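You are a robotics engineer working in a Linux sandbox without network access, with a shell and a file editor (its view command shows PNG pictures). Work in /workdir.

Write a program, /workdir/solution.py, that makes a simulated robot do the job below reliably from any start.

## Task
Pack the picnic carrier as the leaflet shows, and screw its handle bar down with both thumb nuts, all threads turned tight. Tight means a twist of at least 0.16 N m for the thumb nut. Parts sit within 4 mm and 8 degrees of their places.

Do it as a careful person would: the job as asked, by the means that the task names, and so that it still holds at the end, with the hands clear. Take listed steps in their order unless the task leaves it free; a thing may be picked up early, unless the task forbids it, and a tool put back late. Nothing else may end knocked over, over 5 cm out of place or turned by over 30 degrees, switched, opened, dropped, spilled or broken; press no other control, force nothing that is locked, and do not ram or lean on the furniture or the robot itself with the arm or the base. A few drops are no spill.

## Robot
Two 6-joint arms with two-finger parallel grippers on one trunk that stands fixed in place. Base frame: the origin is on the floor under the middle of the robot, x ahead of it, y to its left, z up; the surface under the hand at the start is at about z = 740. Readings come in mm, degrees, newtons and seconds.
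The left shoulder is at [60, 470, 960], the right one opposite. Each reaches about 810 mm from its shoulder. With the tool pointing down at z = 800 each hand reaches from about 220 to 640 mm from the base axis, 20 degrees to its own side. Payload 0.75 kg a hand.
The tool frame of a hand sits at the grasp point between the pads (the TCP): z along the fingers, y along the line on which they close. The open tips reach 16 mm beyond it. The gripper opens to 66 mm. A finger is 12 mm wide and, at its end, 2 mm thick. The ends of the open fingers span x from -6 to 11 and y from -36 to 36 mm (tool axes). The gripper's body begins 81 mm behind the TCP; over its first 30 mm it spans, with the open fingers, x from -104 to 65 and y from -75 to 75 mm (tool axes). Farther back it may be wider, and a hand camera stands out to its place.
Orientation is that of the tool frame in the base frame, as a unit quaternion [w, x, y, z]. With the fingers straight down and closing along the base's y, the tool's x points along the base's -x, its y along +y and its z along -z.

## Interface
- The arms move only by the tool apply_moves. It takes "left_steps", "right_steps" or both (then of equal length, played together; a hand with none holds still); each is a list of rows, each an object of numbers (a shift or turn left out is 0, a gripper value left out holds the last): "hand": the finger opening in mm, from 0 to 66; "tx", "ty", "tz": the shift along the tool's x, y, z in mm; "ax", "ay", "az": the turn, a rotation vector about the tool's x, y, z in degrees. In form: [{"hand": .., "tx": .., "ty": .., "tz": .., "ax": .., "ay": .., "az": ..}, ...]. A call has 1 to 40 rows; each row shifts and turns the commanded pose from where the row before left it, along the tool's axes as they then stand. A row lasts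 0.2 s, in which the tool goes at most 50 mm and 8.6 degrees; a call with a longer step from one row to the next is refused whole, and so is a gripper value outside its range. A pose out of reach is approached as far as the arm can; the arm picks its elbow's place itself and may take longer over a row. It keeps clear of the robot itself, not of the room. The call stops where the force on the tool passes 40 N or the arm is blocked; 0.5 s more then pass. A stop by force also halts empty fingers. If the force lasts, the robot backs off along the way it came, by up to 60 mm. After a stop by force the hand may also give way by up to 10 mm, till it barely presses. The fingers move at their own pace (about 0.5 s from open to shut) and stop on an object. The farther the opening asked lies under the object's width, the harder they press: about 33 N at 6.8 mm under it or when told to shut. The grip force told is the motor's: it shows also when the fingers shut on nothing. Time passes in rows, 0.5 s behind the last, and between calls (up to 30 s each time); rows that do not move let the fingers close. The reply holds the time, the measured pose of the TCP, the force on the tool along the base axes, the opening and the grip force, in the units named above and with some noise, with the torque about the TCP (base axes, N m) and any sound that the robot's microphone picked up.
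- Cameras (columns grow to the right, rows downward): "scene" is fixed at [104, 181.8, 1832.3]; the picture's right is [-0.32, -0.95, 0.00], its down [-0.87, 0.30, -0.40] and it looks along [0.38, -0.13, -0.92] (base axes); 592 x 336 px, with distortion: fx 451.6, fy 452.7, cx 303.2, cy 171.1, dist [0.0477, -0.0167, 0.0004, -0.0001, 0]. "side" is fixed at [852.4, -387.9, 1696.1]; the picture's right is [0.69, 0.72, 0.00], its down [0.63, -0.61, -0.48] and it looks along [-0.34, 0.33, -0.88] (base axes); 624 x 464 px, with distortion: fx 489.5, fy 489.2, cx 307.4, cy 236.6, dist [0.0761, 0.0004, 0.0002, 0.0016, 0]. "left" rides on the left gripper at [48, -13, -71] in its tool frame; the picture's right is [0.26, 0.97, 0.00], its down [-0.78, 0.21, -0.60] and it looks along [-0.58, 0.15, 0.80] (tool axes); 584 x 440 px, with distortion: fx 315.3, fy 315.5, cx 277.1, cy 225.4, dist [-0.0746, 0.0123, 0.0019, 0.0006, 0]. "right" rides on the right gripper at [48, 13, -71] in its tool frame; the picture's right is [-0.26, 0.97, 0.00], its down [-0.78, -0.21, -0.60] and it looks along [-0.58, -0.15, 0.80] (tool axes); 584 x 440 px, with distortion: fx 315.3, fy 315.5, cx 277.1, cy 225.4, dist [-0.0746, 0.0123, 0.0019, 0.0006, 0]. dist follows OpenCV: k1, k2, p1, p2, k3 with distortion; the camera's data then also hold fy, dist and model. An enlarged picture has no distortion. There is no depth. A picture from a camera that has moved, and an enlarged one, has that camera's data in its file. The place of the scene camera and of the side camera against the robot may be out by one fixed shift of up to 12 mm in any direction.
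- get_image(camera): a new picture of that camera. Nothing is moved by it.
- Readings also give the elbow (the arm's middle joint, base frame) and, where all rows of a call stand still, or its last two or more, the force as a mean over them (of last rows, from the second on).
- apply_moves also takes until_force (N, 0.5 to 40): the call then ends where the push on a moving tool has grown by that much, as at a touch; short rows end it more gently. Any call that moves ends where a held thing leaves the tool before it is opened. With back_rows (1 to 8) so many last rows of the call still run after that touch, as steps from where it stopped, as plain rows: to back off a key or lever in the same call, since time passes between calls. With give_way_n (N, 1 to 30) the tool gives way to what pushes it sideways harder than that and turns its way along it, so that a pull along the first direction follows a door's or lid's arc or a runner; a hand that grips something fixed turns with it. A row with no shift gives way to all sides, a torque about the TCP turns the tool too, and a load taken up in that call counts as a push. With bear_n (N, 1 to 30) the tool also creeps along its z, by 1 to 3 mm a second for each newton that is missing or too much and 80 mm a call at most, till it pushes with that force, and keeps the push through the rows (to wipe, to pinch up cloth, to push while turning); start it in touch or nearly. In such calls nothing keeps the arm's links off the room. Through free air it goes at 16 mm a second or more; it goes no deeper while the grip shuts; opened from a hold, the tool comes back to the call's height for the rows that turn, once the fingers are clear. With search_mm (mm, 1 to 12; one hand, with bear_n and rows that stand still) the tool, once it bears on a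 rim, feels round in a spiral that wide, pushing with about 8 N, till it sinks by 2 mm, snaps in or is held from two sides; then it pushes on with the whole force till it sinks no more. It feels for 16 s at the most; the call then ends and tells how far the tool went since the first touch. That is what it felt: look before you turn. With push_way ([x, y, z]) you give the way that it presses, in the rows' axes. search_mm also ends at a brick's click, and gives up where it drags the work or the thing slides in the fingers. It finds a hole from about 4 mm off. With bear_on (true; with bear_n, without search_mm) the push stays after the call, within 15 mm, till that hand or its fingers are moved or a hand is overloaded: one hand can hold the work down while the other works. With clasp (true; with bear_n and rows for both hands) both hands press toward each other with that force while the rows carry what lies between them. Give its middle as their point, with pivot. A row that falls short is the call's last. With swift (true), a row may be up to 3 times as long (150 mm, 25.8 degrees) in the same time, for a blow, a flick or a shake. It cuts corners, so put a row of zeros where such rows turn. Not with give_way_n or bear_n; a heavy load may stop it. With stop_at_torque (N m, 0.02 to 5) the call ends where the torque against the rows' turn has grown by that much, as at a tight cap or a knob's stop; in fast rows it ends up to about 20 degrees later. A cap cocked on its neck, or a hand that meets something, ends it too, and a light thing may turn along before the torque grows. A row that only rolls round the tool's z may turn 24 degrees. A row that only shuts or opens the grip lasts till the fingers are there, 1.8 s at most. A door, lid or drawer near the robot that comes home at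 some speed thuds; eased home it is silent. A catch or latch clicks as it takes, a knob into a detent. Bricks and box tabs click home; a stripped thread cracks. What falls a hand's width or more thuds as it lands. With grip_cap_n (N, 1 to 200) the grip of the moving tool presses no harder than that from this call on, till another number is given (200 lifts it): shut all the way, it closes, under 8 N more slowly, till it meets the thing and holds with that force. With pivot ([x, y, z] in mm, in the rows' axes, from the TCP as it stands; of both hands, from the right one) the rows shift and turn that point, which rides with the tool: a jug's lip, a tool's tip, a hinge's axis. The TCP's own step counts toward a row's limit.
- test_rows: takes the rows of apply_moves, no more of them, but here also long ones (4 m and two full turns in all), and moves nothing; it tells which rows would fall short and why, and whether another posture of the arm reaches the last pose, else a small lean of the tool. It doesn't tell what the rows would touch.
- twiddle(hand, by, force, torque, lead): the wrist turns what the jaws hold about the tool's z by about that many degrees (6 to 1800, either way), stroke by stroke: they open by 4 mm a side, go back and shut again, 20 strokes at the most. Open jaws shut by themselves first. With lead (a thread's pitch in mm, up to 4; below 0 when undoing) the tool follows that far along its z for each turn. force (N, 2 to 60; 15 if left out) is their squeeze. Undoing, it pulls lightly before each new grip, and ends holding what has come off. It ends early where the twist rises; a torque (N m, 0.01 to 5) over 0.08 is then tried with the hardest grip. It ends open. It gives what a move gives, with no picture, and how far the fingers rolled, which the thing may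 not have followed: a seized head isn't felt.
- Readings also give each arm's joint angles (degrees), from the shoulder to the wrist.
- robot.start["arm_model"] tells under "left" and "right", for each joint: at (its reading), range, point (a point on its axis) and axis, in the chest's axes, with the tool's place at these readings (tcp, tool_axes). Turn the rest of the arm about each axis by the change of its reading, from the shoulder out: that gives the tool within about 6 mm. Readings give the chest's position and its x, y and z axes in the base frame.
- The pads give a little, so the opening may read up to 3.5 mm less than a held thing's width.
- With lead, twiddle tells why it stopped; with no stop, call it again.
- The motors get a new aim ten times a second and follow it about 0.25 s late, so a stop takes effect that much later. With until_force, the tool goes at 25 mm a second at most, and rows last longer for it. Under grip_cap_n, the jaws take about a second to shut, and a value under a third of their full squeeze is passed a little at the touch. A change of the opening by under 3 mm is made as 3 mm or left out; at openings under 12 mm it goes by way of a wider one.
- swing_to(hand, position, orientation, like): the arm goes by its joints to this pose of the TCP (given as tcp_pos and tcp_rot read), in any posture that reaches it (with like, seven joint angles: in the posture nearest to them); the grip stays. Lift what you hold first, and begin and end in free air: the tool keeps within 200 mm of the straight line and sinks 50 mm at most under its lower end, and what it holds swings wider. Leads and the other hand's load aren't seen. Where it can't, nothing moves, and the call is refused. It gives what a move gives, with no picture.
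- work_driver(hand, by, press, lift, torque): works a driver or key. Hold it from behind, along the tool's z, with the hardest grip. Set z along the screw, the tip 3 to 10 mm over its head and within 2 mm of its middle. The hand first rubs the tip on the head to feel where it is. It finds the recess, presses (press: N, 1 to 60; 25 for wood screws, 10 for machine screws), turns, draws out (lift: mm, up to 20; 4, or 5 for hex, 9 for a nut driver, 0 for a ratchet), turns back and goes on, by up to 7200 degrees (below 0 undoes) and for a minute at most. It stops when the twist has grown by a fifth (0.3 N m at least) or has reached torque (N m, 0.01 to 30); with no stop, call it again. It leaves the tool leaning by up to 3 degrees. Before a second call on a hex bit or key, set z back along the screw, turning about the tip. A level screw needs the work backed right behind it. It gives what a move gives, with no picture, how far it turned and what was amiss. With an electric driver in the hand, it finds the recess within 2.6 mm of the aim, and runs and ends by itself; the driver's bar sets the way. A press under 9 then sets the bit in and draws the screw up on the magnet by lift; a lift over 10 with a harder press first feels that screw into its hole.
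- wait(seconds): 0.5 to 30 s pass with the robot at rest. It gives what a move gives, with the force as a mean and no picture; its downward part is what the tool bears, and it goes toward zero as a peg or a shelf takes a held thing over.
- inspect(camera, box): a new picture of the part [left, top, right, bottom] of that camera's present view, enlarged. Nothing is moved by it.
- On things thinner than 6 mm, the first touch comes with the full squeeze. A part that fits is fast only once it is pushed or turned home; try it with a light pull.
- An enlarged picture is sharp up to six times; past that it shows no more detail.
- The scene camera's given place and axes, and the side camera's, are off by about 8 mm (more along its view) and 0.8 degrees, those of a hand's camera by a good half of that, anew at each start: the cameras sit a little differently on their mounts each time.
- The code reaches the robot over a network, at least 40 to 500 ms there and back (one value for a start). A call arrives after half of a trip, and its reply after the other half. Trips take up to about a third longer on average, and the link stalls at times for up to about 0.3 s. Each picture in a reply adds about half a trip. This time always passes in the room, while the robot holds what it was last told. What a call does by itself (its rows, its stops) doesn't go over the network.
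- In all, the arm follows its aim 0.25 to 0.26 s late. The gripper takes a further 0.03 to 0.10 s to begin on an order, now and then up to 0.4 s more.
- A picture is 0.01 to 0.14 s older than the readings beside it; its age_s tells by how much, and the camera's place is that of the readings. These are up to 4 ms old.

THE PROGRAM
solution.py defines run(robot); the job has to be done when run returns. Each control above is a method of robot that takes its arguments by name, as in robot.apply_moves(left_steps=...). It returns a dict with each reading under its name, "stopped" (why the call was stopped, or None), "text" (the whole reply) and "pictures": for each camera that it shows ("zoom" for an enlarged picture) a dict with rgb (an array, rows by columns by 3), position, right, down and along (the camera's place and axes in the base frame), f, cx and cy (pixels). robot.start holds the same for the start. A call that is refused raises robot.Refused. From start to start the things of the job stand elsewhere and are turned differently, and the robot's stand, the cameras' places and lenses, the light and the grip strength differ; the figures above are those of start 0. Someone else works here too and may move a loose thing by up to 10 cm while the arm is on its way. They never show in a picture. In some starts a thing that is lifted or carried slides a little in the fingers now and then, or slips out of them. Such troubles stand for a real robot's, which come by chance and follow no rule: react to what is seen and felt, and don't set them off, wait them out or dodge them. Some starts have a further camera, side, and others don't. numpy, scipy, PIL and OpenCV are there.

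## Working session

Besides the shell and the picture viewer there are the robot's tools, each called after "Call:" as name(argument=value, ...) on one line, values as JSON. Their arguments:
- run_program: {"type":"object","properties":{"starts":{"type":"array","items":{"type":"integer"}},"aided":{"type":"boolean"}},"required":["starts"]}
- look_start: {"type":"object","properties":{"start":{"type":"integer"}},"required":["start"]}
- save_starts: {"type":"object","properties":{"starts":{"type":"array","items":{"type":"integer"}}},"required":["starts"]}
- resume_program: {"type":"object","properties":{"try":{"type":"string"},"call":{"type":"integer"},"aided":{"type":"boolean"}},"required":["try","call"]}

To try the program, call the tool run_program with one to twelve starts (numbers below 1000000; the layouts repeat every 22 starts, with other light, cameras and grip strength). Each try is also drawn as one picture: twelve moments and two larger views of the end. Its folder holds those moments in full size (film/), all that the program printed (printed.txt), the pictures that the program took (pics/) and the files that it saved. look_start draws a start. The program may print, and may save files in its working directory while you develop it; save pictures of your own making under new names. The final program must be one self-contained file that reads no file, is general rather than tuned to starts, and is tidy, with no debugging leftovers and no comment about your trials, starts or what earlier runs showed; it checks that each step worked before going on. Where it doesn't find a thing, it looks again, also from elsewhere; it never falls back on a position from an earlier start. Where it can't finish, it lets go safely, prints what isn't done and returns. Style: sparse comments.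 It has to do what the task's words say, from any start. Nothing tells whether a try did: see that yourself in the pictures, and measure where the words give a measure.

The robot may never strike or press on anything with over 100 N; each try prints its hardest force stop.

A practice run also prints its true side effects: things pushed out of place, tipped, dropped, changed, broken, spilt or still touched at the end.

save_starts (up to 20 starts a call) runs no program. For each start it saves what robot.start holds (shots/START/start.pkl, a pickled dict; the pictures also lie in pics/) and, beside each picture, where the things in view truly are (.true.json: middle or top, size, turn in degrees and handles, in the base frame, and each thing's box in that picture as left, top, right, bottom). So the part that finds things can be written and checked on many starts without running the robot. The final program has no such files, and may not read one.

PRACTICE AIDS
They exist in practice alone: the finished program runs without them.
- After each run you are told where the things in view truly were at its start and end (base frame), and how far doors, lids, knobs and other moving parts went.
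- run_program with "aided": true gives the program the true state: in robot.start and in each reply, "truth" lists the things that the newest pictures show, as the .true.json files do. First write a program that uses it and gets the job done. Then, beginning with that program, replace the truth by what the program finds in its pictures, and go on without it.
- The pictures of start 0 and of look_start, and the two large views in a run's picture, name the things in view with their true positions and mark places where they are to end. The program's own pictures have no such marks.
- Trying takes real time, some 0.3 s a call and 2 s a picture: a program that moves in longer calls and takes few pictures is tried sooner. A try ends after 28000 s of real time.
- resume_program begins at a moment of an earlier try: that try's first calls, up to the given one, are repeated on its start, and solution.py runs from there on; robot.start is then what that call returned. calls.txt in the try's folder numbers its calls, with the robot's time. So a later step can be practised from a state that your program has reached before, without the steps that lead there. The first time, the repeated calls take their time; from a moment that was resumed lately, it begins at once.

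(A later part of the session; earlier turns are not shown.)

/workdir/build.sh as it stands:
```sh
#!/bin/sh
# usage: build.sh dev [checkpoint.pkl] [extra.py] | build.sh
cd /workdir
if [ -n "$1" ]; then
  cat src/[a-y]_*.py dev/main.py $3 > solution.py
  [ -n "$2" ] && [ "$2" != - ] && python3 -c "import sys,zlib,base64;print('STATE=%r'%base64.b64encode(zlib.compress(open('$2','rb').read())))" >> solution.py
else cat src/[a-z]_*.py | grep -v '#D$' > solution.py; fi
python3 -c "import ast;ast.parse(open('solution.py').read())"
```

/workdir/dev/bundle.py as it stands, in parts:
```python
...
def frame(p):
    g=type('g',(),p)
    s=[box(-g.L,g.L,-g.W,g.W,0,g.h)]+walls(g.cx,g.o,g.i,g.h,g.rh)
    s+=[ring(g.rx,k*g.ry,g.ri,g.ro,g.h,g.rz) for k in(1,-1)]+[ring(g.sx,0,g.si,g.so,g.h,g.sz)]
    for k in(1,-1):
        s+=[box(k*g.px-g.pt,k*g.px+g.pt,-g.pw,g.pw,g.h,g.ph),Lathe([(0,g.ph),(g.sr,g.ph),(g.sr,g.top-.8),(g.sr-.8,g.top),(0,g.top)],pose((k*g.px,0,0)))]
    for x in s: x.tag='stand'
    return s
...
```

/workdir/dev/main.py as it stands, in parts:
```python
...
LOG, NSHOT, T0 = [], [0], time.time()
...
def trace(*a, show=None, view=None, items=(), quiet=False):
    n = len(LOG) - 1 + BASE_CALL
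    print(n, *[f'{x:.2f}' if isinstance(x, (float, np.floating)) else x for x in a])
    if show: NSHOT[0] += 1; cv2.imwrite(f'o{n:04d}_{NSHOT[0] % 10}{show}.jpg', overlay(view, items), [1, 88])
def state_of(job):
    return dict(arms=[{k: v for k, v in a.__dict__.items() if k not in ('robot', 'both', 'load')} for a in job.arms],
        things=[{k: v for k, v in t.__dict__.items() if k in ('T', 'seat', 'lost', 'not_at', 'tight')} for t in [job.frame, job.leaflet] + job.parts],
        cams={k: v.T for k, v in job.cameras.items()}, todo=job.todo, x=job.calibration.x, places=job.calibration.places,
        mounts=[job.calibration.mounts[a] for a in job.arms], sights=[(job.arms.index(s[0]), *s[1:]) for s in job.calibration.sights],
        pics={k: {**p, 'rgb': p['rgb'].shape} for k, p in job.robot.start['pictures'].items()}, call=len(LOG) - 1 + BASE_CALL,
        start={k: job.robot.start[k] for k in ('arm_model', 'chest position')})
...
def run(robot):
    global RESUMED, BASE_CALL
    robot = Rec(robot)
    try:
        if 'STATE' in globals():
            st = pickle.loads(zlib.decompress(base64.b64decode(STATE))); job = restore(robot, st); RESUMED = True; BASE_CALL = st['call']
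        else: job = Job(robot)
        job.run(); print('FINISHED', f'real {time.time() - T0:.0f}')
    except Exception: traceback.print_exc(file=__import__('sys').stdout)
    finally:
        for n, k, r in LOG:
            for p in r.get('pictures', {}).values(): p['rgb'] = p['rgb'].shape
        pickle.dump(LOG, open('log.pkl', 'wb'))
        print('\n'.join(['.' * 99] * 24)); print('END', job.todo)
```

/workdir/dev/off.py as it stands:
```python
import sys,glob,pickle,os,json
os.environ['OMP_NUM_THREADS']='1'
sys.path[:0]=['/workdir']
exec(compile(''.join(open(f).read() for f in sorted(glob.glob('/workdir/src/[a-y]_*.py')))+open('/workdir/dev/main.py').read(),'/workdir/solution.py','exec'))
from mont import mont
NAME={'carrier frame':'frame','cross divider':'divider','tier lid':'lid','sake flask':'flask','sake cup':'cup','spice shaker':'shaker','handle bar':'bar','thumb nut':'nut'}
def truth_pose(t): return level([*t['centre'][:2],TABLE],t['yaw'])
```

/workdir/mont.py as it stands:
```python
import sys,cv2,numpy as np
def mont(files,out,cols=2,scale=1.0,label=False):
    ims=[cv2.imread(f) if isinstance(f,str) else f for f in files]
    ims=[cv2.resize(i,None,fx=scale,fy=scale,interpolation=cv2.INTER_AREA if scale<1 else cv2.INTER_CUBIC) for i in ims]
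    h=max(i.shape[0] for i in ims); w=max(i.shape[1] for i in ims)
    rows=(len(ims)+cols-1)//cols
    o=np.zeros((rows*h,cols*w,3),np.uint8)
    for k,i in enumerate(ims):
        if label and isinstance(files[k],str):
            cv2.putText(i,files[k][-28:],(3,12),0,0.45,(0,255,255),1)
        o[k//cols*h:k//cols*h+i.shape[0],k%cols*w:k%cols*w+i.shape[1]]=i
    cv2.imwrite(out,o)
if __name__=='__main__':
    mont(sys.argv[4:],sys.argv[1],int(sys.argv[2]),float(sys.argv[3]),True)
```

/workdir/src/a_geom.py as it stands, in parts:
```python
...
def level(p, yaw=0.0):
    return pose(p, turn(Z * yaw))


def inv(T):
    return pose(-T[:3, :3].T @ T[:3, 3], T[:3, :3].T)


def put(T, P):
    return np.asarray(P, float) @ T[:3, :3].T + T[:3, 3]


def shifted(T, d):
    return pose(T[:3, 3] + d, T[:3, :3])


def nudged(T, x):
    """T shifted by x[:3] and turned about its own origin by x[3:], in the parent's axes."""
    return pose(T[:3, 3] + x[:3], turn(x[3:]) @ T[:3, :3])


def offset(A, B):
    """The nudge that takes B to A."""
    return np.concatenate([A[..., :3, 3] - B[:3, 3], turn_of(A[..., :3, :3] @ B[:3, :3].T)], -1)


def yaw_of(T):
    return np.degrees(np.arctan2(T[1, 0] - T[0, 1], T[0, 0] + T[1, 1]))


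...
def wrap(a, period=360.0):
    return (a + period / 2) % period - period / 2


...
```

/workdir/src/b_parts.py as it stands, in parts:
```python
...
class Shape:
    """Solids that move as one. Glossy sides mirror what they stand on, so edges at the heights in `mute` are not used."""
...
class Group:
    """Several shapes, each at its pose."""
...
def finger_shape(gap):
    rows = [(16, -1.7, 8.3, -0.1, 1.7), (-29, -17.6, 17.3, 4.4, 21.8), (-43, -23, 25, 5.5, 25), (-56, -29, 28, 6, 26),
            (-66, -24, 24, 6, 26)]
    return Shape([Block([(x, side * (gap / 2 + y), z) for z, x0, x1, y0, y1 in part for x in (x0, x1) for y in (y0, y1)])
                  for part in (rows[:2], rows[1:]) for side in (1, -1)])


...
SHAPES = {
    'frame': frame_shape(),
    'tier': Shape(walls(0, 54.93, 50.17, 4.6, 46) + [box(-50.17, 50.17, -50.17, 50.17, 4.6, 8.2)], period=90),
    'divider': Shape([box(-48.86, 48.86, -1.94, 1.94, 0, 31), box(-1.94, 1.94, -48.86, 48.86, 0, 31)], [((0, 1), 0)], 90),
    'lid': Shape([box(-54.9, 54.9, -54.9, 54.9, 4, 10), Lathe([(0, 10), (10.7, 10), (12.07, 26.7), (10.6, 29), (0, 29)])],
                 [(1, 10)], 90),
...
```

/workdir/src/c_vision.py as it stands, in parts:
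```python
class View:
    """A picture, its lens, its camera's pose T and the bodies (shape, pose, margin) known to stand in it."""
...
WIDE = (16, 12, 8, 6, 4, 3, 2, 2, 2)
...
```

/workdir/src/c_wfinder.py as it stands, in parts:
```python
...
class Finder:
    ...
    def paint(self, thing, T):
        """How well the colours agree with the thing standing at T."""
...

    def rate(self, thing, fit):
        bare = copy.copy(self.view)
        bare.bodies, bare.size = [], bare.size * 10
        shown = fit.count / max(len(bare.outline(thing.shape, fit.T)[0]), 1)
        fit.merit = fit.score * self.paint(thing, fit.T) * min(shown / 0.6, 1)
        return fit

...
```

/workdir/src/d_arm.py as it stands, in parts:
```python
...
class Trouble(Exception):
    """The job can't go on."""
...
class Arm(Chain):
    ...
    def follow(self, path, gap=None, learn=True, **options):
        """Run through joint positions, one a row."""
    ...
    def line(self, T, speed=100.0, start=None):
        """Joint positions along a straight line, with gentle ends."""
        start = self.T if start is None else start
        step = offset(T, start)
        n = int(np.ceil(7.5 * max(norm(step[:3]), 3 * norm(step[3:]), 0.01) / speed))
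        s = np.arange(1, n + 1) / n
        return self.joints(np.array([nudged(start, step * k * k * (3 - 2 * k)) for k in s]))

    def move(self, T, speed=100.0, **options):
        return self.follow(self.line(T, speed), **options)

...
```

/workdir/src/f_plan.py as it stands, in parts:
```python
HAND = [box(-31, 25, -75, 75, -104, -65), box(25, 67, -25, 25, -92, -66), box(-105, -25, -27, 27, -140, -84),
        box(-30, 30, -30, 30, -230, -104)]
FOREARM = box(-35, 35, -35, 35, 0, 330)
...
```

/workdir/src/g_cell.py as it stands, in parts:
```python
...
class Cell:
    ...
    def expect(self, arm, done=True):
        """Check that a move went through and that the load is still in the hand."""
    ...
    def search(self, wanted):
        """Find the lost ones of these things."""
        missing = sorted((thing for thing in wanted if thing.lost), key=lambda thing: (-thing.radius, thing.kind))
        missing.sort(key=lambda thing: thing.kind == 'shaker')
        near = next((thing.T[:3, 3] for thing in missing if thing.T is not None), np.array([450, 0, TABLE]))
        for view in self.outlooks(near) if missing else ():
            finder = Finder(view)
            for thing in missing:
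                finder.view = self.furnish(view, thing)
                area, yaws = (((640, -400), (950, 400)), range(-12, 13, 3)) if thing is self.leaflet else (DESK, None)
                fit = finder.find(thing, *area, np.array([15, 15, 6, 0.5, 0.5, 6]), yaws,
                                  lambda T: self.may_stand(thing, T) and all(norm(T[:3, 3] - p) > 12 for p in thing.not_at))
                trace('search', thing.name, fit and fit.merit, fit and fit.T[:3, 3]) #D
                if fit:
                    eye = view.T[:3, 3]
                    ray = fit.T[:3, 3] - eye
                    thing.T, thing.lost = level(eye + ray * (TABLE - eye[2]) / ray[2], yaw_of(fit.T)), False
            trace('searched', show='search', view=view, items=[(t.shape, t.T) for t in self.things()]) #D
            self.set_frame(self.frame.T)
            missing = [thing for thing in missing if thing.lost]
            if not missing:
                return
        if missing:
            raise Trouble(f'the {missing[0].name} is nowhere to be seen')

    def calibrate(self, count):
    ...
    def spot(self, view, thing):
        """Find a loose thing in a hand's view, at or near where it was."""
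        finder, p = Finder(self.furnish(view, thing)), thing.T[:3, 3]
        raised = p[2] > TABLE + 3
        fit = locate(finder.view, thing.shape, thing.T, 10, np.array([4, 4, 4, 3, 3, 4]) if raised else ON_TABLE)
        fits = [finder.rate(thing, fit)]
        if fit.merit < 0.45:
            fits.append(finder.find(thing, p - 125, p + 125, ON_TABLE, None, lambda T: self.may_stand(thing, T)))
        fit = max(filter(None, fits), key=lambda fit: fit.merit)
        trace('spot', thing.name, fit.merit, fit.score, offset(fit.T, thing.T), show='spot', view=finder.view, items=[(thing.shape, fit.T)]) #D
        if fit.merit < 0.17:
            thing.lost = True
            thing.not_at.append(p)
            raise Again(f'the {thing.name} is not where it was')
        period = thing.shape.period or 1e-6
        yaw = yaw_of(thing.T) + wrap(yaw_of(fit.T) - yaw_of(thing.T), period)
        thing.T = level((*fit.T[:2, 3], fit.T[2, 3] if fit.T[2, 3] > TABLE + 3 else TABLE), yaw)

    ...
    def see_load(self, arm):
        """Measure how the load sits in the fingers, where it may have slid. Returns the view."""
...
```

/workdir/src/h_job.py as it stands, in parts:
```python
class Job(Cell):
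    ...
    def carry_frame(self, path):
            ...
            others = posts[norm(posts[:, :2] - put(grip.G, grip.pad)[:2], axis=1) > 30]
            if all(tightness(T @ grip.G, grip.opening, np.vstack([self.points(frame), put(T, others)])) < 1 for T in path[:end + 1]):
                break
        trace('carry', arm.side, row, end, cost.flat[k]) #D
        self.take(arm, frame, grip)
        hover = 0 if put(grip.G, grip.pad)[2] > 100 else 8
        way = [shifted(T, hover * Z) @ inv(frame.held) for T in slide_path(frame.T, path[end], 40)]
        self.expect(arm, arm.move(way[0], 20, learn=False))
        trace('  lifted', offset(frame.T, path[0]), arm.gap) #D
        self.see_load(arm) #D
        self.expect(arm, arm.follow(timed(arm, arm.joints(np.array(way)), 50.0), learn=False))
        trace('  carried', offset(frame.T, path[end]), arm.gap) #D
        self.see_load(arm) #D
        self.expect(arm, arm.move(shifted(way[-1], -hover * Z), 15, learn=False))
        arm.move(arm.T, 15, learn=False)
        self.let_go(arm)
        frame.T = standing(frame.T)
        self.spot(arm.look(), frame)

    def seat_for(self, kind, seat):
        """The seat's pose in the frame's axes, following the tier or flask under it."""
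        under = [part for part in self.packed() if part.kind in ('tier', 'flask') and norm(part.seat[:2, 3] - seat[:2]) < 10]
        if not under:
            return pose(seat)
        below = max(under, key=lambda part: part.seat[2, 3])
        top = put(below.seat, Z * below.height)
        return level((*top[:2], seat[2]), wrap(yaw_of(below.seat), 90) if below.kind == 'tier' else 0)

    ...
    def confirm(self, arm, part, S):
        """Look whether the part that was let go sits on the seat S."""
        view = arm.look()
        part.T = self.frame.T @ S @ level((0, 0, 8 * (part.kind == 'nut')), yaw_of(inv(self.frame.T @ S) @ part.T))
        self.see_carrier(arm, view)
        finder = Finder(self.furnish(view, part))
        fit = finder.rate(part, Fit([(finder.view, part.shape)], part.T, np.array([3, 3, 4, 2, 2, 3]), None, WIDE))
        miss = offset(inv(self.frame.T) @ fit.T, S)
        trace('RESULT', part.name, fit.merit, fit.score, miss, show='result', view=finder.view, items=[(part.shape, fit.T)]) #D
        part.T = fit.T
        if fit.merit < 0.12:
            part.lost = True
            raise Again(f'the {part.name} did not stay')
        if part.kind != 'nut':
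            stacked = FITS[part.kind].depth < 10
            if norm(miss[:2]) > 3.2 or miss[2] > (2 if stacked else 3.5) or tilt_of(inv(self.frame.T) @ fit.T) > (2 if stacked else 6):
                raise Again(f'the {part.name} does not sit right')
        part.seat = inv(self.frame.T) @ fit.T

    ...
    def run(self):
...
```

```bash
cd /workdir; grep -v '^\.\.\.' runs/027_start0/printed.txt | cut -c1-220; ls runs/027_start0 | head -100
```

```text
14 search leaflet 0.58 [829.06  62.47 743.71]
14 search frame 0.60 [506.58  58.28 740.49]
14 searched
24 calib left 0.78 [ 5.3   7.34  3.54  1.54 -0.93  0.59]
24 calib left 0.81 [-6.59 -5.15  0.2   0.56  1.25 -1.04]
24 calib left 0.81 [ 2.58  3.9  -1.09  0.32 -0.42  0.24]
24 calib left 0.83 [ 1.39  0.51 -0.5   0.14 -0.3   0.15]
24 calib left 0.81 [-0.46 -0.45 -0.93 -0.12  0.15 -0.24]
24 calib left 0.78 [ 0.41  0.2  -0.35  0.06 -0.07  0.23]
24 calib left 0.81 [-6.56 -5.13  0.23  0.55  1.25 -1.05]
24 calib left 0.81 [ 2.57  3.97 -1.13  0.32 -0.42  0.24]
24 calib left 0.83 [ 1.34  0.48 -0.5   0.13 -0.29  0.14]
24 calib left 0.81 [-0.45 -0.42 -0.92 -0.11  0.15 -0.24]
24 calibrated left 5 [ 0.01 -0.09 -0.22 -1.52 -1.36  0.91] [ 7.78  2.75 -2.4 ] res [0.36 0.39 0.42 0.07 0.16 0.13]
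35 calib right 0.71 [-8.81 13.14  3.55  1.38  1.9  -0.59]
35 calib right 0.67 [ 3.16 -1.48 -1.56 -0.04  0.05 -0.21]
35 calib right 0.75 [ 1.4   0.48  2.63  0.63  0.49 -0.35]
35 calib right 0.78 [0.59 0.51 0.16 0.28 0.33 0.13]
35 calib right 0.82 [ 0.76 -1.54  0.79  0.04 -0.29  0.03]
35 calib right 0.70 [ 0.07  1.26 -0.67  0.07 -0.3  -0.11]
35 calib right 0.67 [ 3.22 -1.34 -1.64 -0.04  0.03 -0.22]
35 calib right 0.75 [ 1.36  0.54  2.58  0.63  0.49 -0.34]
35 calib right 0.78 [0.6  0.52 0.16 0.28 0.33 0.13]
35 calib right 0.82 [ 0.77 -1.52  0.79  0.04 -0.29  0.04]
35 calibrated right 5 [-0.26  0.33  0.27 -0.8  -0.84 -1.79] [7.7  3.96 0.46] res [0.26 0.77 0.78 0.11 0.22 0.12]
46 register scene 0.77 [-1.01  8.53  0.25  0.11 -0.33  0.64]
46 search bar 0.50 [ 446.3  -398.63  737.99]
46 search green tier 0.45 [612.68 464.68 740.42]
46 search white tier 0.68 [448.49 421.37 741.32]
46 search pink tier 0.51 [598.54 281.51 740.99]
46 search lid 0.65 [449.19 261.9  739.57]
46 search divider 0.63 [352.34 -42.24 739.82]
46 search flask 0.46 [ 637.42 -134.44  739.05]
46 search flask 0.43 [663.03 -45.14 740.27]
46 search cup 0.42 [ 666.49 -340.45  738.97]
46 search cup 0.37 [ 364.   -167.01  739.78]
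46 search nut 0.60 [ 291.72 -181.01  739.83]
46 search nut 0.57 [ 511.51 -243.49  739.38]
46 search shaker 0.44 [ 497.13 -144.75  740.  ]
46 searched
===== 46 surveyed real 56
46 station [507.68  49.72] -93.95 -> [355.   0.] -90.00
46 clear divider 5.69 [352.3 -42.2] -> [307. 510.]
48 spot divider 0.70 0.77 [ 0.33  0.22 -0.03 -0.    0.   -0.1 ]
53 took divider left tilt 0.00 gap 2.70 [ 0.6  -0.16 -0.42 -0.06 -0.16 -0.13] q [-60.  71.  37.   2.  74.  25.]
55   held 0.85 99 [ 0.99 -0.   -0.52  0.25  4.06  0.01] gap 2.70
57   down [ 0.81  0.02 -0.25  0.03 -0.    0.06]
62 spot divider 0.58 0.81 [ 0.55 -1.96 -0.1   0.   -0.   -0.14]
62 carry left 15 24 1.30
solution.py:567: RuntimeWarning: invalid value encountered in divide
  found[cells == cell, 4] *= sum(sample(self.map(k, slack), uv[:, ways == k], 0.3).sum(1) for k in range(6)) / len(n)
64 spot frame 0.39 0.68 [-0.73  0.82  0.46  0.01 -0.02  0.15]
71 took frame left tilt 20.00 gap 4.70 [ 2.06  1.16  2.61 -0.13  0.3  -0.07] q [-48.  69.  42.  19.  57. -53.]
72   lifted [-3.1   2.47  0.01  0.43  0.57 -0.22] 4.70
73   held 0.62 654 [ 2.33 -0.15  1.46  0.55 -0.56 -0.05] gap 4.70
74   carried [11.23 12.33  1.37  0.51 -0.68  1.02] 4.70
75   held 0.61 662 [ 2.02 -0.12  1.5   1.23 -0.28 -0.2 ] gap 4.70
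81 spot frame 0.39 0.66 [ 0.15 -0.07  0.64 -0.02 -0.02 -0.08]
81 carry left 11 24 0.00
83 spot frame 0.53 0.74 [ 0.06 -0.16  0.62 -0.   -0.04 -0.03]
90 took frame left tilt 0.00 gap 4.70 [ 0.34  1.21  2.74 -0.29  0.06  0.09] q [-57.  66.  46.   2.  69. -59.]
91   lifted [ 0.06  0.27  0.07  0.05  0.   -0.06] 4.70
92   held 0.56 609 [ 0.8  -0.02  2.69 -0.11 -0.08 -0.03] gap 4.70
93   carried [ 4.43  6.8   0.21  0.73 -0.22  0.88] 4.70
94   held 0.58 609 [ 0.7  -0.18  2.1   0.63 -0.14 -0.05] gap 4.70
100 spot frame 0.46 0.68 [-0.16 -0.2   0.69 -0.01 -0.08  0.18]
106 calib left 0.81 [ 0.62 -0.4  -0.23 -0.38 -0.08  0.05]
106 calib left 0.84 [ 0.44 -1.31 -0.2   0.09 -0.03  0.05]
106 calib left 0.81 [ 0.2  -0.67 -0.95  0.13  0.1  -0.12]
106 calib left 0.81 [-0.27  0.32 -0.15 -0.3  -0.06  0.06]
106 calib left 0.84 [ 0.44 -1.31 -0.21  0.09 -0.03  0.05]
106 calib left 0.81 [ 0.2  -0.67 -0.95  0.13  0.1  -0.12]
106 calibrated left 3 [ 0.28 -0.16 -0.15 -1.52 -1.38  0.81] [ 7.71  2.66 -2.44] res [0.29 0.45 0.41 0.12 0.13 0.11]
113 calib right 0.83 [-0.36  0.64 -0.37  0.12  0.01 -0.  ]
113 calib right 0.73 [-0.4   1.18 -0.94 -0.08 -0.07  0.06]
113 calib right 0.71 [-0.31  0.58 -0.31  0.38  0.24  0.12]
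113 calib right 0.83 [-0.07  0.03 -0.39  0.1  -0.03 -0.02]
113 calib right 0.73 [-0.39  1.18 -0.93 -0.08 -0.07  0.06]
113 calib right 0.71 [-0.31  0.59 -0.31  0.38  0.23  0.11]
113 calibrated right 3 [-0.15  0.3   0.31 -0.8  -0.86 -1.66] [7.79 4.02 0.41] res [0.24 0.64 0.69 0.13 0.17 0.1 ]
===== 113 green tier real 150
113 fetch green tier 0.01 0 [359.25  51.92]
116 spot green tier 0.49 0.70 [-2.03  0.98  0.64  0.01  0.02  0.03]
123 took green tier left tilt 0.00 gap 4.30 [ 0.68  0.1  -0.71 -0.17 -0.04 -0.37] q [-1. 54. 69.  1. 59. 86.]
125   held 0.63 336 [ 0.52  0.1  -0.96  0.24 -0.43  0.12] gap 4.30
125   carrier 0.59 417 [-0.19  0.38  0.55 -0.15 -0.1  -0.16]
127   held 0.63 338 [ 0.56  0.08 -1.03  0.35 -0.37  0.14] gap 4.30
127   carrier 0.54 394 [ 0.01  0.04 -0.    0.06 -0.02  0.05]
128   aligned [ 0.28 -0.02  7.29 -0.17  0.03  0.03]
129   wiggled -1 [ 0.47 -0.83  2.68 -0.05  0.03 -0.08]
131   held 0.63 329 [ 0.6  -0.05 -1.36 -0.25 -0.15 -0.14] gap 4.30
131   carrier 0.51 342 [-0.05  0.03 -0.14 -0.03  0.01 -0.03]
131   bottom [ 0.62  0.21  3.72 -0.06  0.67  0.16]
134   held 0.61 332 [ 0.58  0.   -1.27  0.18 -0.39  0.  ] gap 4.30
134   carrier 0.52 357 [ 0.21  0.02  0.07  0.01 -0.02  0.03]
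135   aligned [-0.3  -0.43  7.86 -0.11  0.01 -0.18]
136   wiggled -1 [ 0.07 -0.52  0.76 -0.22 -0.1   0.08]
138   held 0.66 336 [ 0.3  -0.13 -1.66  0.08 -0.34 -0.06] gap 4.30
138   carrier 0.53 339 [-0.28 -0.1   0.06 -0.02 -0.01 -0.03]
138   bottom [ 0.65  0.48  1.07 -0.01 -0.14  0.08]
143   carrier 0.72 474 [-0.44  0.02 -0.06  0.02  0.03  0.14]
143 RESULT green tier 0.50 0.73 [ 0.66  1.26  0.51  0.28 -0.01 -0.12]
===== 143 divider real 182
143 fetch divider 0.00 0 [359.51  51.73]
145 spot divider 0.73 0.88 [-0.36  1.19 -0.    0.    0.    0.12]
153 took divider left tilt 0.00 gap 2.70 [-0.68  0.88 -0.05 -0.33 -0.08 -0.26] q [ 10.  26. 126.   1.  30. -19.]
155   held 0.70 262 [-2.   -0.09 -0.4   0.16  0.41 -0.03] gap 2.70
155   carrier 0.71 256 [1.01 0.17 0.22 0.1  0.17 0.19]
157   held 0.71 262 [-2.08 -0.09 -0.5   0.15  0.04 -0.02] gap 2.70
157   carrier 0.70 249 [-0.17 -0.24  0.04 -0.01  0.02  0.01]
162   aligned [-0.29  0.21 40.23  0.07  0.03 -0.22]
163   wiggled 32 [-0.96  0.11 33.03  0.07  0.18 -0.2 ]
165   held 0.74 253 [-2.06 -0.13 -0.81  0.2   0.07 -0.01] gap 2.70
165   carrier 0.54 228 [-0.4  -0.02  0.    0.03 -0.07 -0.18]
165   bottom [ 0.85  1.39  0.24 -0.2  -0.17  0.09]
170   carrier 0.73 717 [ 0.23  0.03  0.02 -0.24  0.05  0.02]
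170 RESULT divider 0.66 0.84 [ 0.3   0.7   0.34 -0.22 -0.09  0.03]
===== 170 white tier real 207
170 fetch white tier 0.05 0 [360.25  51.86]
172 spot white tier 0.51 0.72 [-1.47  0.8   0.17  0.01 -0.    0.17]
177 took white tier left tilt 0.00 gap 4.30 [ 0.43  0.22 -0.61 -0.18  0.   -0.48] q [-10.  32. 112.   2.  38.  74.]
179   held 0.71 332 [ 0.12 -0.02 -0.92  0.44 -0.09  0.2 ] gap 4.30
179   carrier 0.69 508 [ 0.07  0.2  -0.44  0.11 -0.15 -0.22]
181   held 0.72 331 [ 0.25 -0.15 -1.2   0.58  0.08  0.02] gap 4.30
181   carrier 0.62 536 [-0.07 -0.17 -0.02  0.02  0.07 -0.01]
183   aligned [ 0.4  -0.05  7.7   0.16 -0.16 -0.04]
184   wiggled -1 [-0.69 -0.9   1.05 -0.29 -0.05  0.46]
186   held 0.74 333 [ 0.24 -0.16 -1.28  0.44  0.27  0.02] gap 4.30
186   carrier 0.63 481 [ 0.04 -0.04  0.2  -0.03 -0.06  0.04]
186   bottom [ 0.95 -0.26  1.32 -0.14 -0.09  0.28]
191   carrier 0.73 538 [-0.31  0.03 -0.2   0.02 -0.01  0.16]
191 RESULT white tier 0.50 0.75 [ 0.99  0.57  1.16 -0.02 -0.26 -0.07]
===== 191 pink tier real 231
191 fetch pink tier 0.00 0 [360.38  51.07]
193 spot pink tier 0.52 0.71 [-1.43  1.09  0.26  0.01  0.03  0.01]
202 took pink tier left tilt 0.00 gap 4.30 [-0.97 -0.37 -1.04 -0.08 -0.11 -0.  ] q [-22.  58.  60.   2.  63.  58.]
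203 STOP left stopped in row 6 (left hand): the held thing left the tool; the commanded pose is now the measured one
203 AGAIN the pink tier slipped from the hand
215 register scene 0.70 [ 1.44 -0.55 -0.77  0.23 -0.   -0.01]
215 search pink tier 0.54 [581.18 253.83 740.55]
215 searched
215 fetch pink tier 0.00 0 [360.38  51.07]
217 spot pink tier 0.53 0.75 [ 0.26  0.41  0.27  0.    0.05 -0.16]
223 took pink tier left tilt 0.00 gap 4.30 [ 0.83  0.21  0.06 -0.03  0.05  0.16] q [-26.  58.  60.   1.  63.  51.]
225   held 0.64 338 [ 0.72 -0.05  0.12  0.49  0.05  0.07] gap 4.30
225   carrier 0.73 259 [ 0.82 -0.32 -0.53  0.04 -0.05 -0.01]
227   held 0.70 338 [ 0.79 -0.09 -0.09  0.62  0.06 -0.05] gap 4.30
227   carrier 0.71 237 [-0.06  0.24  0.56  0.01  0.17 -0.22]
233   aligned [ 0.13 -1.05  8.8  -0.16 -0.12 -0.37]
234   wiggled -1 [-1.28 -1.23  1.47 -0.32  0.03 -0.01]
236   held 0.71 332 [ 0.87 -0.22 -0.36 -0.17  0.22 -0.55] gap 4.30
236   carrier 0.72 253 [ 0.24 -0.19 -0.43  0.   -0.16  0.18]
236   bottom [ 0.46  1.27  3.05  0.82 -0.24  0.18]
239   held 0.72 334 [ 0.86 -0.18 -0.36  0.52  0.35 -0.2 ] gap 4.30
239   carrier 0.70 255 [-0.34 -0.1   0.21 -0.02  0.21 -0.19]
242   aligned [ 0.03  0.37  6.82  0.07 -0.2  -0.03]
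243   wiggled -1 [-1.38 -0.78  1.34 -0.09  0.12  0.15]
245   held 0.68 335 [ 0.95 -0.15 -0.23  0.86  0.88 -0.44] gap 4.30
245   carrier 0.72 236 [ 0.22  0.26  0.27  0.03 -0.04  0.01]
245   bottom [ 0.4   0.48  1.23 -0.15 -0.03  0.3 ]
250   carrier 0.75 450 [-0.14 -0.34 -0.09 -0.12 -0.03  0.12]
250 RESULT pink tier 0.55 0.75 [ 0.27  0.58  1.19 -0.25  0.27  0.16]
===== 250 lid real 280
250 fetch lid 0.00 0 [362.2   50.35]
252 spot lid 0.59 0.79 [-2.43  0.63  0.09  0.02  0.02  0.2 ]
256 took lid left tilt 0.00 gap 22.20 [ 0.33 -0.23  1.05 -0.23 -0.04  0.2 ] q [-28.  46.  87.   1.  48. -63.]
258   held 0.74 258 [ 0.24 -0.18 -0.64 -0.31 -0.48  0.61] gap 21.80
258   carrier 0.73 46 [-0.47  0.41 -0.45  0.17 -0.01 -0.2 ]
260   held 0.79 258 [ 0.23 -0.26 -0.94 -0.25 -0.43  0.46] gap 21.80
260   carrier 0.76 51 [-0.18  0.23  0.14 -0.   -0.01 -0.01]
266   aligned [-0.77 -0.52  7.47  0.03 -0.07 -0.06]
267   wiggled -1.50 [ 0.02 -0.79  1.72 -0.29 -0.17 -0.02]
269   held 0.79 259 [ 0.22 -0.15 -1.2  -0.85 -0.56  0.16] gap 21.80
269   carrier 0.74 53 [ 0.16 -0.17  0.   -0.    0.01 -0.08]
269   bottom [ 0.92 -0.45  1.65 -0.1   0.21  0.18]
274   carrier 0.89 117 [-0.61 -0.5   0.03  0.   -0.06  0.44]
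274 RESULT lid 0.57 0.80 [ 0.5   0.76  1.88 -0.03  0.01 -0.24]
===== 274 shaker real 305
274 fetch shaker 10.05 0 [360.41 -86.34]
277 spot shaker 0.15 0.58 [ 0.04  0.62 -0.03  0.   -0.01 -0.04]
277 AGAIN the shaker is not where it was
289 register scene 0.62 [ 0.41  0.49  0.23 -0.14 -0.12 -0.05]
289 search shaker None None
289 searched
299 register side 0.63 [-2.38  3.03 -2.   -0.02 -0.19  0.05]
299 search shaker None None
299 searched
301 search shaker None None
301 searched
303 search shaker None None
303 searched
305 search shaker None None
305 searched
307 search shaker None None
307 searched
310 search shaker 0.21 [ 596.44 -201.59  739.54]
310 searched
310 fetch shaker 10.05 0 [360.41 -86.34]
313 spot shaker 0.03 0.08 [ 1.55  0.11 -0.   -0.   -0.    0.  ]
313 AGAIN the shaker is not where it was
325 register scene 0.63 [-0.01  0.    0.05 -0.02 -0.   -0.02]
325 search shaker None None
325 searched
335 register side 0.63 [-0.    0.03 -0.14 -0.01 -0.03  0.  ]
335 search shaker None None
335 searched
337 search shaker None None
337 searched
339 search shaker None None
339 searched
341 search shaker None None
341 searched
343 search shaker None None
343 searched
345 search shaker None None
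345 searched
348 search shaker None None
348 searched
351 search shaker None None
351 searched
354 search shaker None None
354 searched
356 search shaker None None
356 searched
358 search shaker None None
358 searched
360 search shaker None None
360 searched
362 search shaker None None
362 searched
Traceback (most recent call last):
  File "solution.py", line 1880, in run
    job.run(); print('FINISHED', f'real {time.time() - T0:.0f}')
    ~~~~~~~^^
  File "solution.py", line 1819, in run
    seats.remove(self.persist(self.pack, name, seats))
                 ~~~~~~~~~~~~^^^^^^^^^^^^^^^^^^^^^^^^
  File "solution.py", line 1505, in persist
    self.recover()
    ~~~~~~~~~~~~^^
  File "solution.py", line 1498, in recover
    self.search([self.leaflet] + self.parts if self.calibration.sights else [])
    ~~~~~~~~~~~^^^^^^^^^^^^^^^^^^^^^^^^^^^^^^^^^^^^^^^^^^^^^^^^^^^^^^^^^^^^^^^^
  File "solution.py", line 1334, in search
    raise Trouble(f'the {missing[0].name} is nowhere to be seen')
<run_path>.Trouble: the shaker is nowhere to be seen
END ['shaker', 'flask', 'flask', 'cup', 'cup', 'bar', 'nut', 'nut']
calls.txt
cp0046.pkl
cp0113.pkl
cp0143.pkl
cp0170.pkl
cp0191.pkl
cp0250.pkl
cp0274.pkl
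film
film.png
log.pkl
o0014_1search.jpg
o0046_2reg.jpg
o0046_3search.jpg
o0048_4spot.jpg
o0055_5held.jpg
o0062_6spot.jpg
o0064_7spot.jpg
o0073_8held.jpg
o0075_9held.jpg
o0081_0spot.jpg
o0083_1spot.jpg
o0092_2held.jpg
o0094_3held.jpg
o0100_4spot.jpg
o0116_5spot.jpg
o0125_6held.jpg
o0125_7carrier.jpg
o0127_8held.jpg
o0127_9carrier.jpg
o0131_0held.jpg
o0131_1carrier.jpg
o0134_2held.jpg
o0134_3carrier.jpg
o0138_4held.jpg
o0138_5carrier.jpg
o0143_6carrier.jpg
o0143_7result.jpg
o0145_8spot.jpg
o0155_0carrier.jpg
o0155_9held.jpg
o0157_1held.jpg
o0157_2carrier.jpg
o0165_3held.jpg
o0165_4carrier.jpg
o0170_5carrier.jpg
o0170_6result.jpg
o0172_7spot.jpg
o0179_8held.jpg
o0179_9carrier.jpg
o0181_0held.jpg
o0181_1carrier.jpg
o0186_2held.jpg
o0186_3carrier.jpg
o0191_4carrier.jpg
o0191_5result.jpg
o0193_6spot.jpg
o0215_7reg.jpg
o0215_8search.jpg
o0217_9spot.jpg
o0225_0held.jpg
o0225_1carrier.jpg
o0227_2held.jpg
o0227_3carrier.jpg
o0236_4held.jpg
o0236_5carrier.jpg
o0239_6held.jpg
o0239_7carrier.jpg
o0245_8held.jpg
o0245_9carrier.jpg
o0250_0carrier.jpg
o0250_1result.jpg
o0252_2spot.jpg
o0258_3held.jpg
o0258_4carrier.jpg
o0260_5held.jpg
o0260_6carrier.jpg
o0269_7held.jpg
o0269_8carrier.jpg
o0274_0result.jpg
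o0274_9carrier.jpg
o0277_1spot.jpg
o0289_2reg.jpg
o0289_3search.jpg
o0299_4reg.jpg
o0299_5search.jpg
o0301_6search.jpg
o0303_7search.jpg
o0305_8search.jpg
o0307_9search.jpg
o0310_0search.jpg
o0313_1spot.jpg
o0325_2reg.jpg
o0325_3search.jpg
o0335_4reg.jpg
o0335_5search.jpg
o0337_6search.jpg
o0339_7search.jpg
o0341_8search.jpg
o0343_9search.jpg
```

View /workdir/runs/027_start0/film.png

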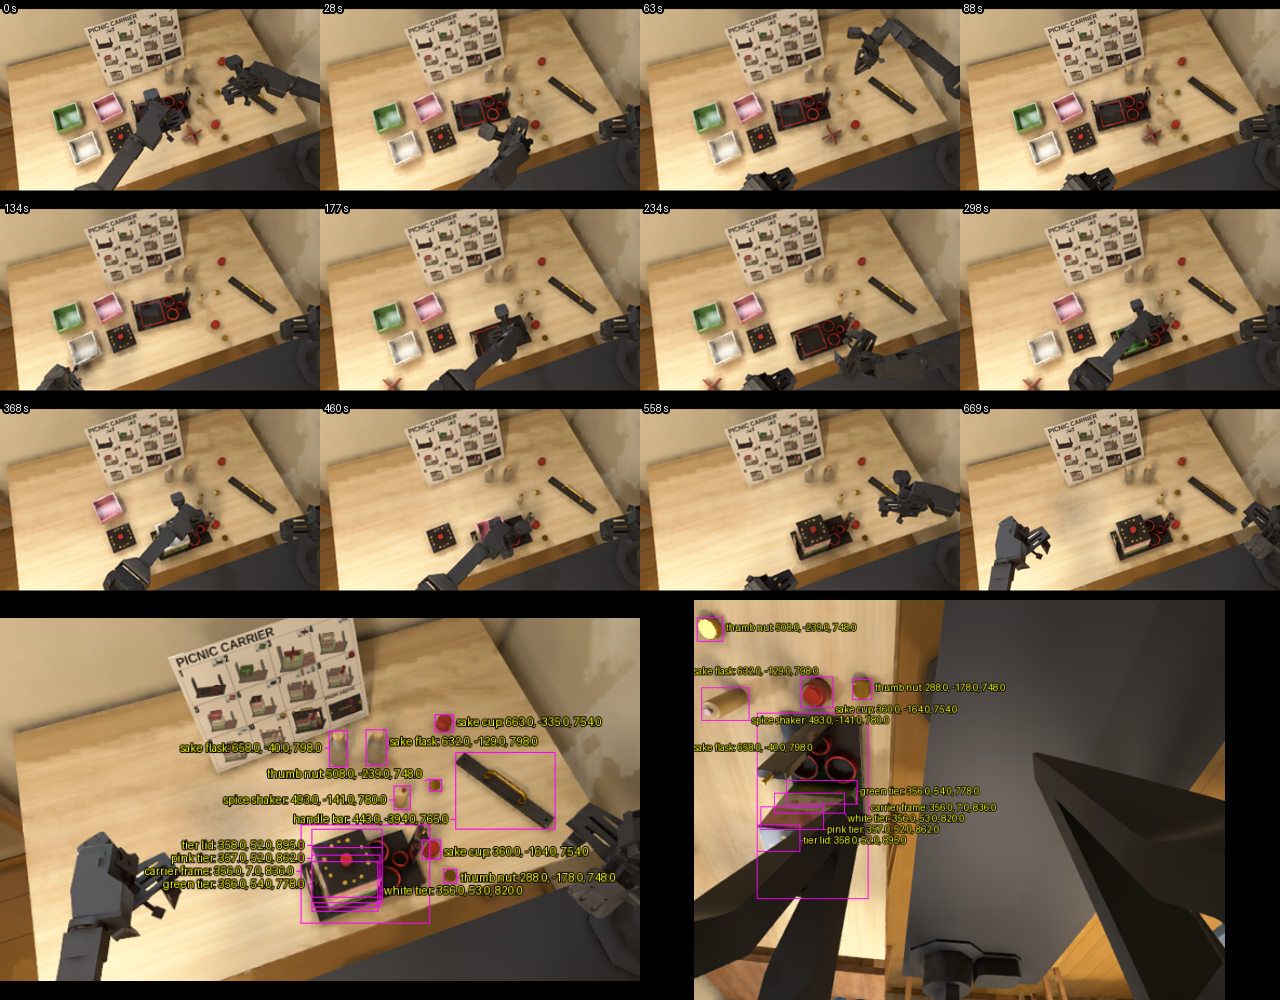

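```bash
cd /workdir/runs/027_start0; python3 ../../mont.py /tmp/m.png 3 1 o0277_1spot.jpg o0313_1spot.jpg o0310_0search.jpg o0274_0result.jpg o0073_8held.jpg o0064_7spot.jpg; ls pics | head -5; ls pics | wc -l; head -30 calls.txt | cut -c1-200
```

```text
000_left.json
000_left.png
000_right.json
000_right.png
000_scene.json
300
1 0.9 s swing_to
2 1.9 s swing_to
3 7.7 s apply_moves
4 12.9 s apply_moves
5 13.1 s get_image
6 13.5 s inspect
7 13.9 s inspect
8 14.4 s inspect
9 14.8 s inspect
10 15.2 s inspect
11 15.6 s inspect
12 16.0 s inspect
13 16.4 s inspect
14 16.8 s inspect
15 28.4 s apply_moves
16 28.6 s get_image
17 32.4 s apply_moves
18 32.6 s get_image
19 37.2 s apply_moves
20 37.5 s get_image
21 42.8 s apply_moves
22 43.1 s get_image
23 46.8 s apply_moves
24 47.1 s get_image
25 55.1 s apply_moves
26 58.3 s apply_moves
27 58.6 s get_image
28 62.8 s apply_moves
29 63.1 s get_image
30 67.2 s apply_moves
```

View /tmp/m.png

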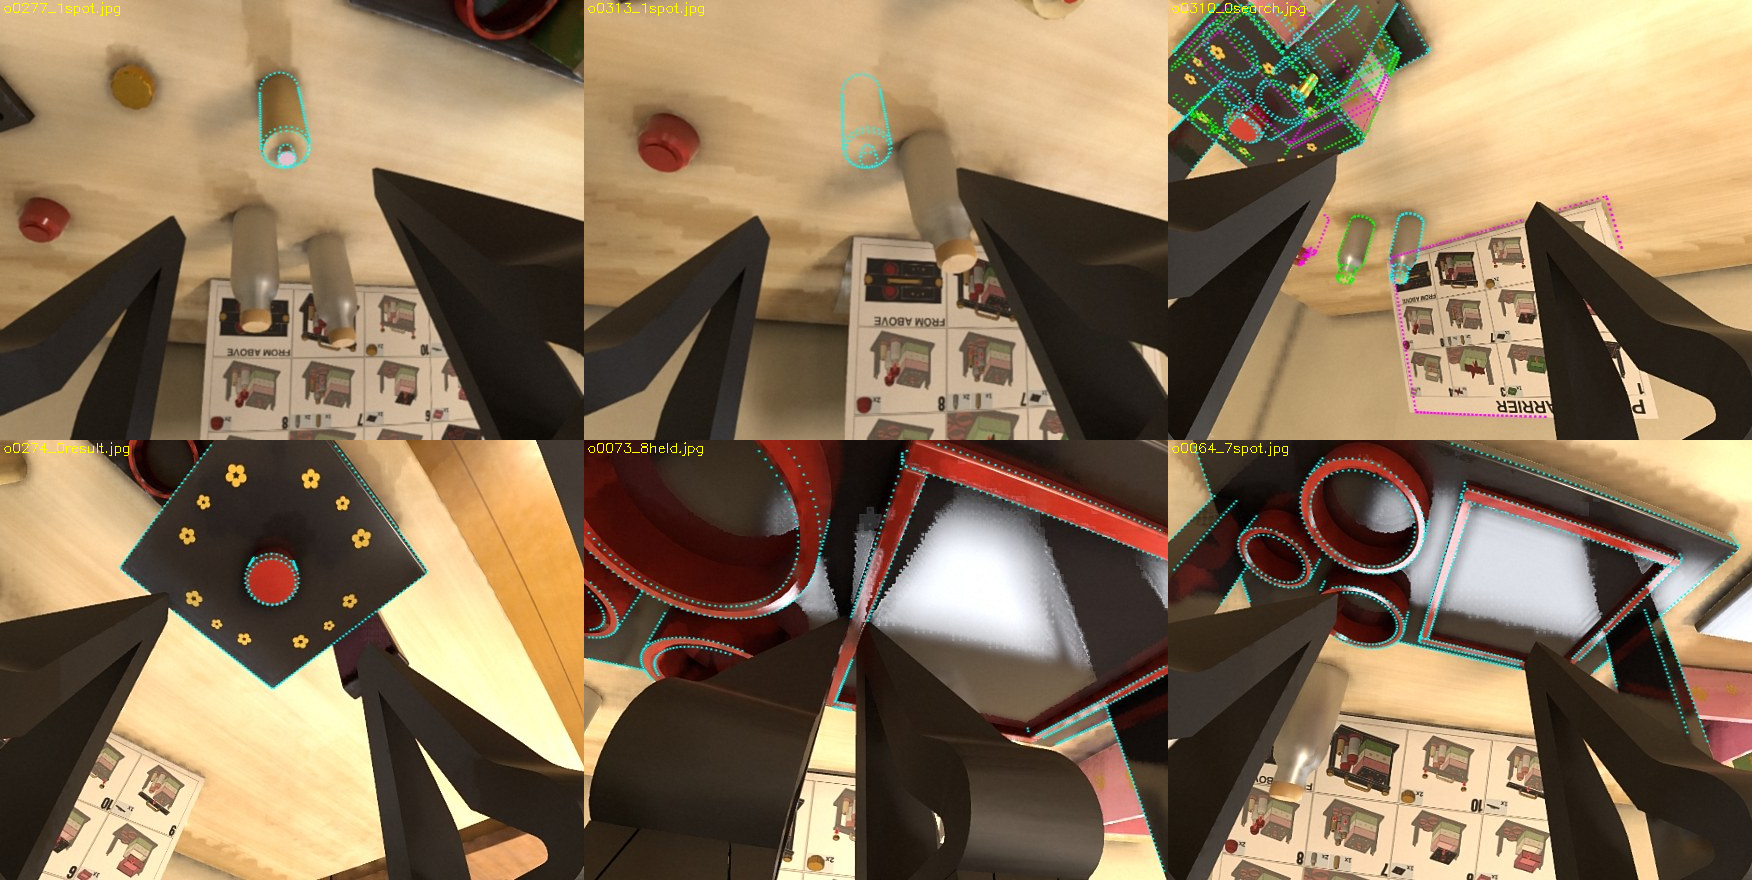

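```bash
cd /workdir; df -h . | tail -1; python3 - <<'E'
def sub(p,a,b):
    s=open(p).read(); assert s.count(a)==1,(p,a,s.count(a)); open(p,'w').write(s.replace(a,b))
sub('src/c_wfinder.py','''    def rate(self, thing, fit):
''','''    def rate(self, thing, fit, expected=False):
        """Give the fit its merit. Where the thing is expected, its edges count even in poor light."""
''')
sub('src/c_wfinder.py','fit.score * self.paint(thing, fit.T) * min','fit.score * max(self.paint(thing, fit.T), 0.5 * expected) * min')
sub('src/c_wfinder.py',' / len(n)',' / max(len(n), 1)')
sub('src/g_cell.py','fits = [finder.rate(thing, fit)]','fits = [finder.rate(thing, fit, True)]')
sub('src/h_job.py','np.array([3, 3, 4, 2, 2, 3]), None, WIDE))','np.array([3, 3, 4, 2, 2, 3]), None, WIDE), True)')
sub('src/g_cell.py','''        if missing:
            raise Trouble(f'the {missing[0].name} is nowhere to be seen')
''','''        for thing in missing:
            mishap, thing.not_at = Again if thing.not_at else Trouble, []
            raise mishap(f'the {thing.name} is nowhere to be seen')
''')
sub('src/h_job.py','''        """The seat's pose in the frame's axes, following the tier or flask under it."""''','''        """The seat's pose in the frame's axes, as near to its place as the tier or flask under it allows."""''')
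sub('src/h_job.py','''        top = put(below.seat, Z * below.height)
        return level((*top[:2], seat[2]), wrap(yaw_of(below.seat), 90) if below.kind == 'tier' else 0)''','''        top, play = put(below.seat, Z * below.height)[:2], 0.3 if kind == 'divider' else 0.7
        yaw = wrap(yaw_of(below.seat), 90) if below.kind == 'tier' else 0
        return level((*np.clip(seat[:2], top - play, top + play), seat[2]), yaw - np.clip(yaw, -0.4, 0.4))''')
sub('src/h_job.py','''        trace('  lifted', offset(frame.T, path[0]), arm.gap) #D
        self.see_load(arm) #D
''','')
sub('src/h_job.py','''        trace('  carried', offset(frame.T, path[end]), arm.gap) #D
        self.see_load(arm) #D
        self.expect(arm, arm.move(shifted(way[-1], -hover * Z), 15, learn=False))
''','''        lag = offset(path[end], frame.T) * [1, 1, 0, 0, 0, 1]
        lead = nudged(path[end], lag.clip(-15, 15)) @ inv(frame.held)
        self.expect(arm, arm.follow(arm.line(shifted(lead, hover * Z), 30, way[-1]), learn=False))
        trace('  carried', lag, offset(frame.T, path[end]), arm.gap) #D
''')
sub('dev/main.py',"    if show: NSHOT[0] += 1;","    if show: keep(n, show, view, items); NSHOT[0] += 1;")
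sub('dev/main.py',"def state_of(job):",'''SHOTS, JOB = [], []
def name_of(shape):
    if isinstance(shape, Group): return [(name_of(s), T) for s, T in shape.members]
    return next((k for k, v in SHAPES.items() if v is shape), None) or ('hand' if shape.solids is HAND else 'forearm' if shape.solids[0] is FOREARM else float(2 * (shape.solids[0].corners[:, 1].min() + 0.1)))
def keep(n, show, view, items):
    d = {k: v for k, v in view.__dict__.items() if k not in ('rgb', 'bodies')}
    d['jpg'] = cv2.imencode('.jpg', view.rgb.clip(0, 255).astype(np.uint8), [1, 96, cv2.IMWRITE_JPEG_SAMPLING_FACTOR, cv2.IMWRITE_JPEG_SAMPLING_FACTOR_444])[1]
    SHOTS.append(dict(n=n, show=show, view=d, bodies=[(name_of(s), T, m) for s, T, m in view.bodies], items=[(name_of(s), T) for s, T in items],
                      things=[(t.name, t.T, t.seat, t.held, t.lost) for t in JOB[0].things()]))
def state_of(job):''')
sub('dev/main.py',"        job.run(); print","        JOB.append(job); job.run(); print")
sub('dev/main.py',"pickle.dump(LOG, open('log.pkl', 'wb'))","pickle.dump(LOG, open('log.pkl', 'wb')); pickle.dump(SHOTS, open('shots.pkl', 'wb'))")
sub('dev/main.py',"['.' * 99] * 24","[' ' * 99] * 26")
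E
cat >> dev/off.py <<'E'
def shape_of(k):
    if isinstance(k,list): return Group([(shape_of(s),T) for s,T in k])
    if isinstance(k,float): return finger_shape(round(k,1))
    return SHAPES[k] if k in SHAPES else Shape(HAND) if k=='hand' else Shape([FOREARM])
def shots_of(run):
    out=pickle.load(open(glob.glob(f'/workdir/runs/{run}*/shots.pkl')[0],'rb'))
    for s in out:
        v=View.__new__(View); v.__dict__.update(s['view']); v.bodies=[(shape_of(k),T,m) for k,T,m in s['bodies']]
        s['get']=lambda v=v:(lambda w:(setattr(w,'rgb',cv2.imdecode(w.jpg,1).astype(np.float32)),w)[1])(copy.copy(v))
    return out
E
./build.sh dev
```

```text
/dev/vda        252G  3.4G   78G   5% /
```

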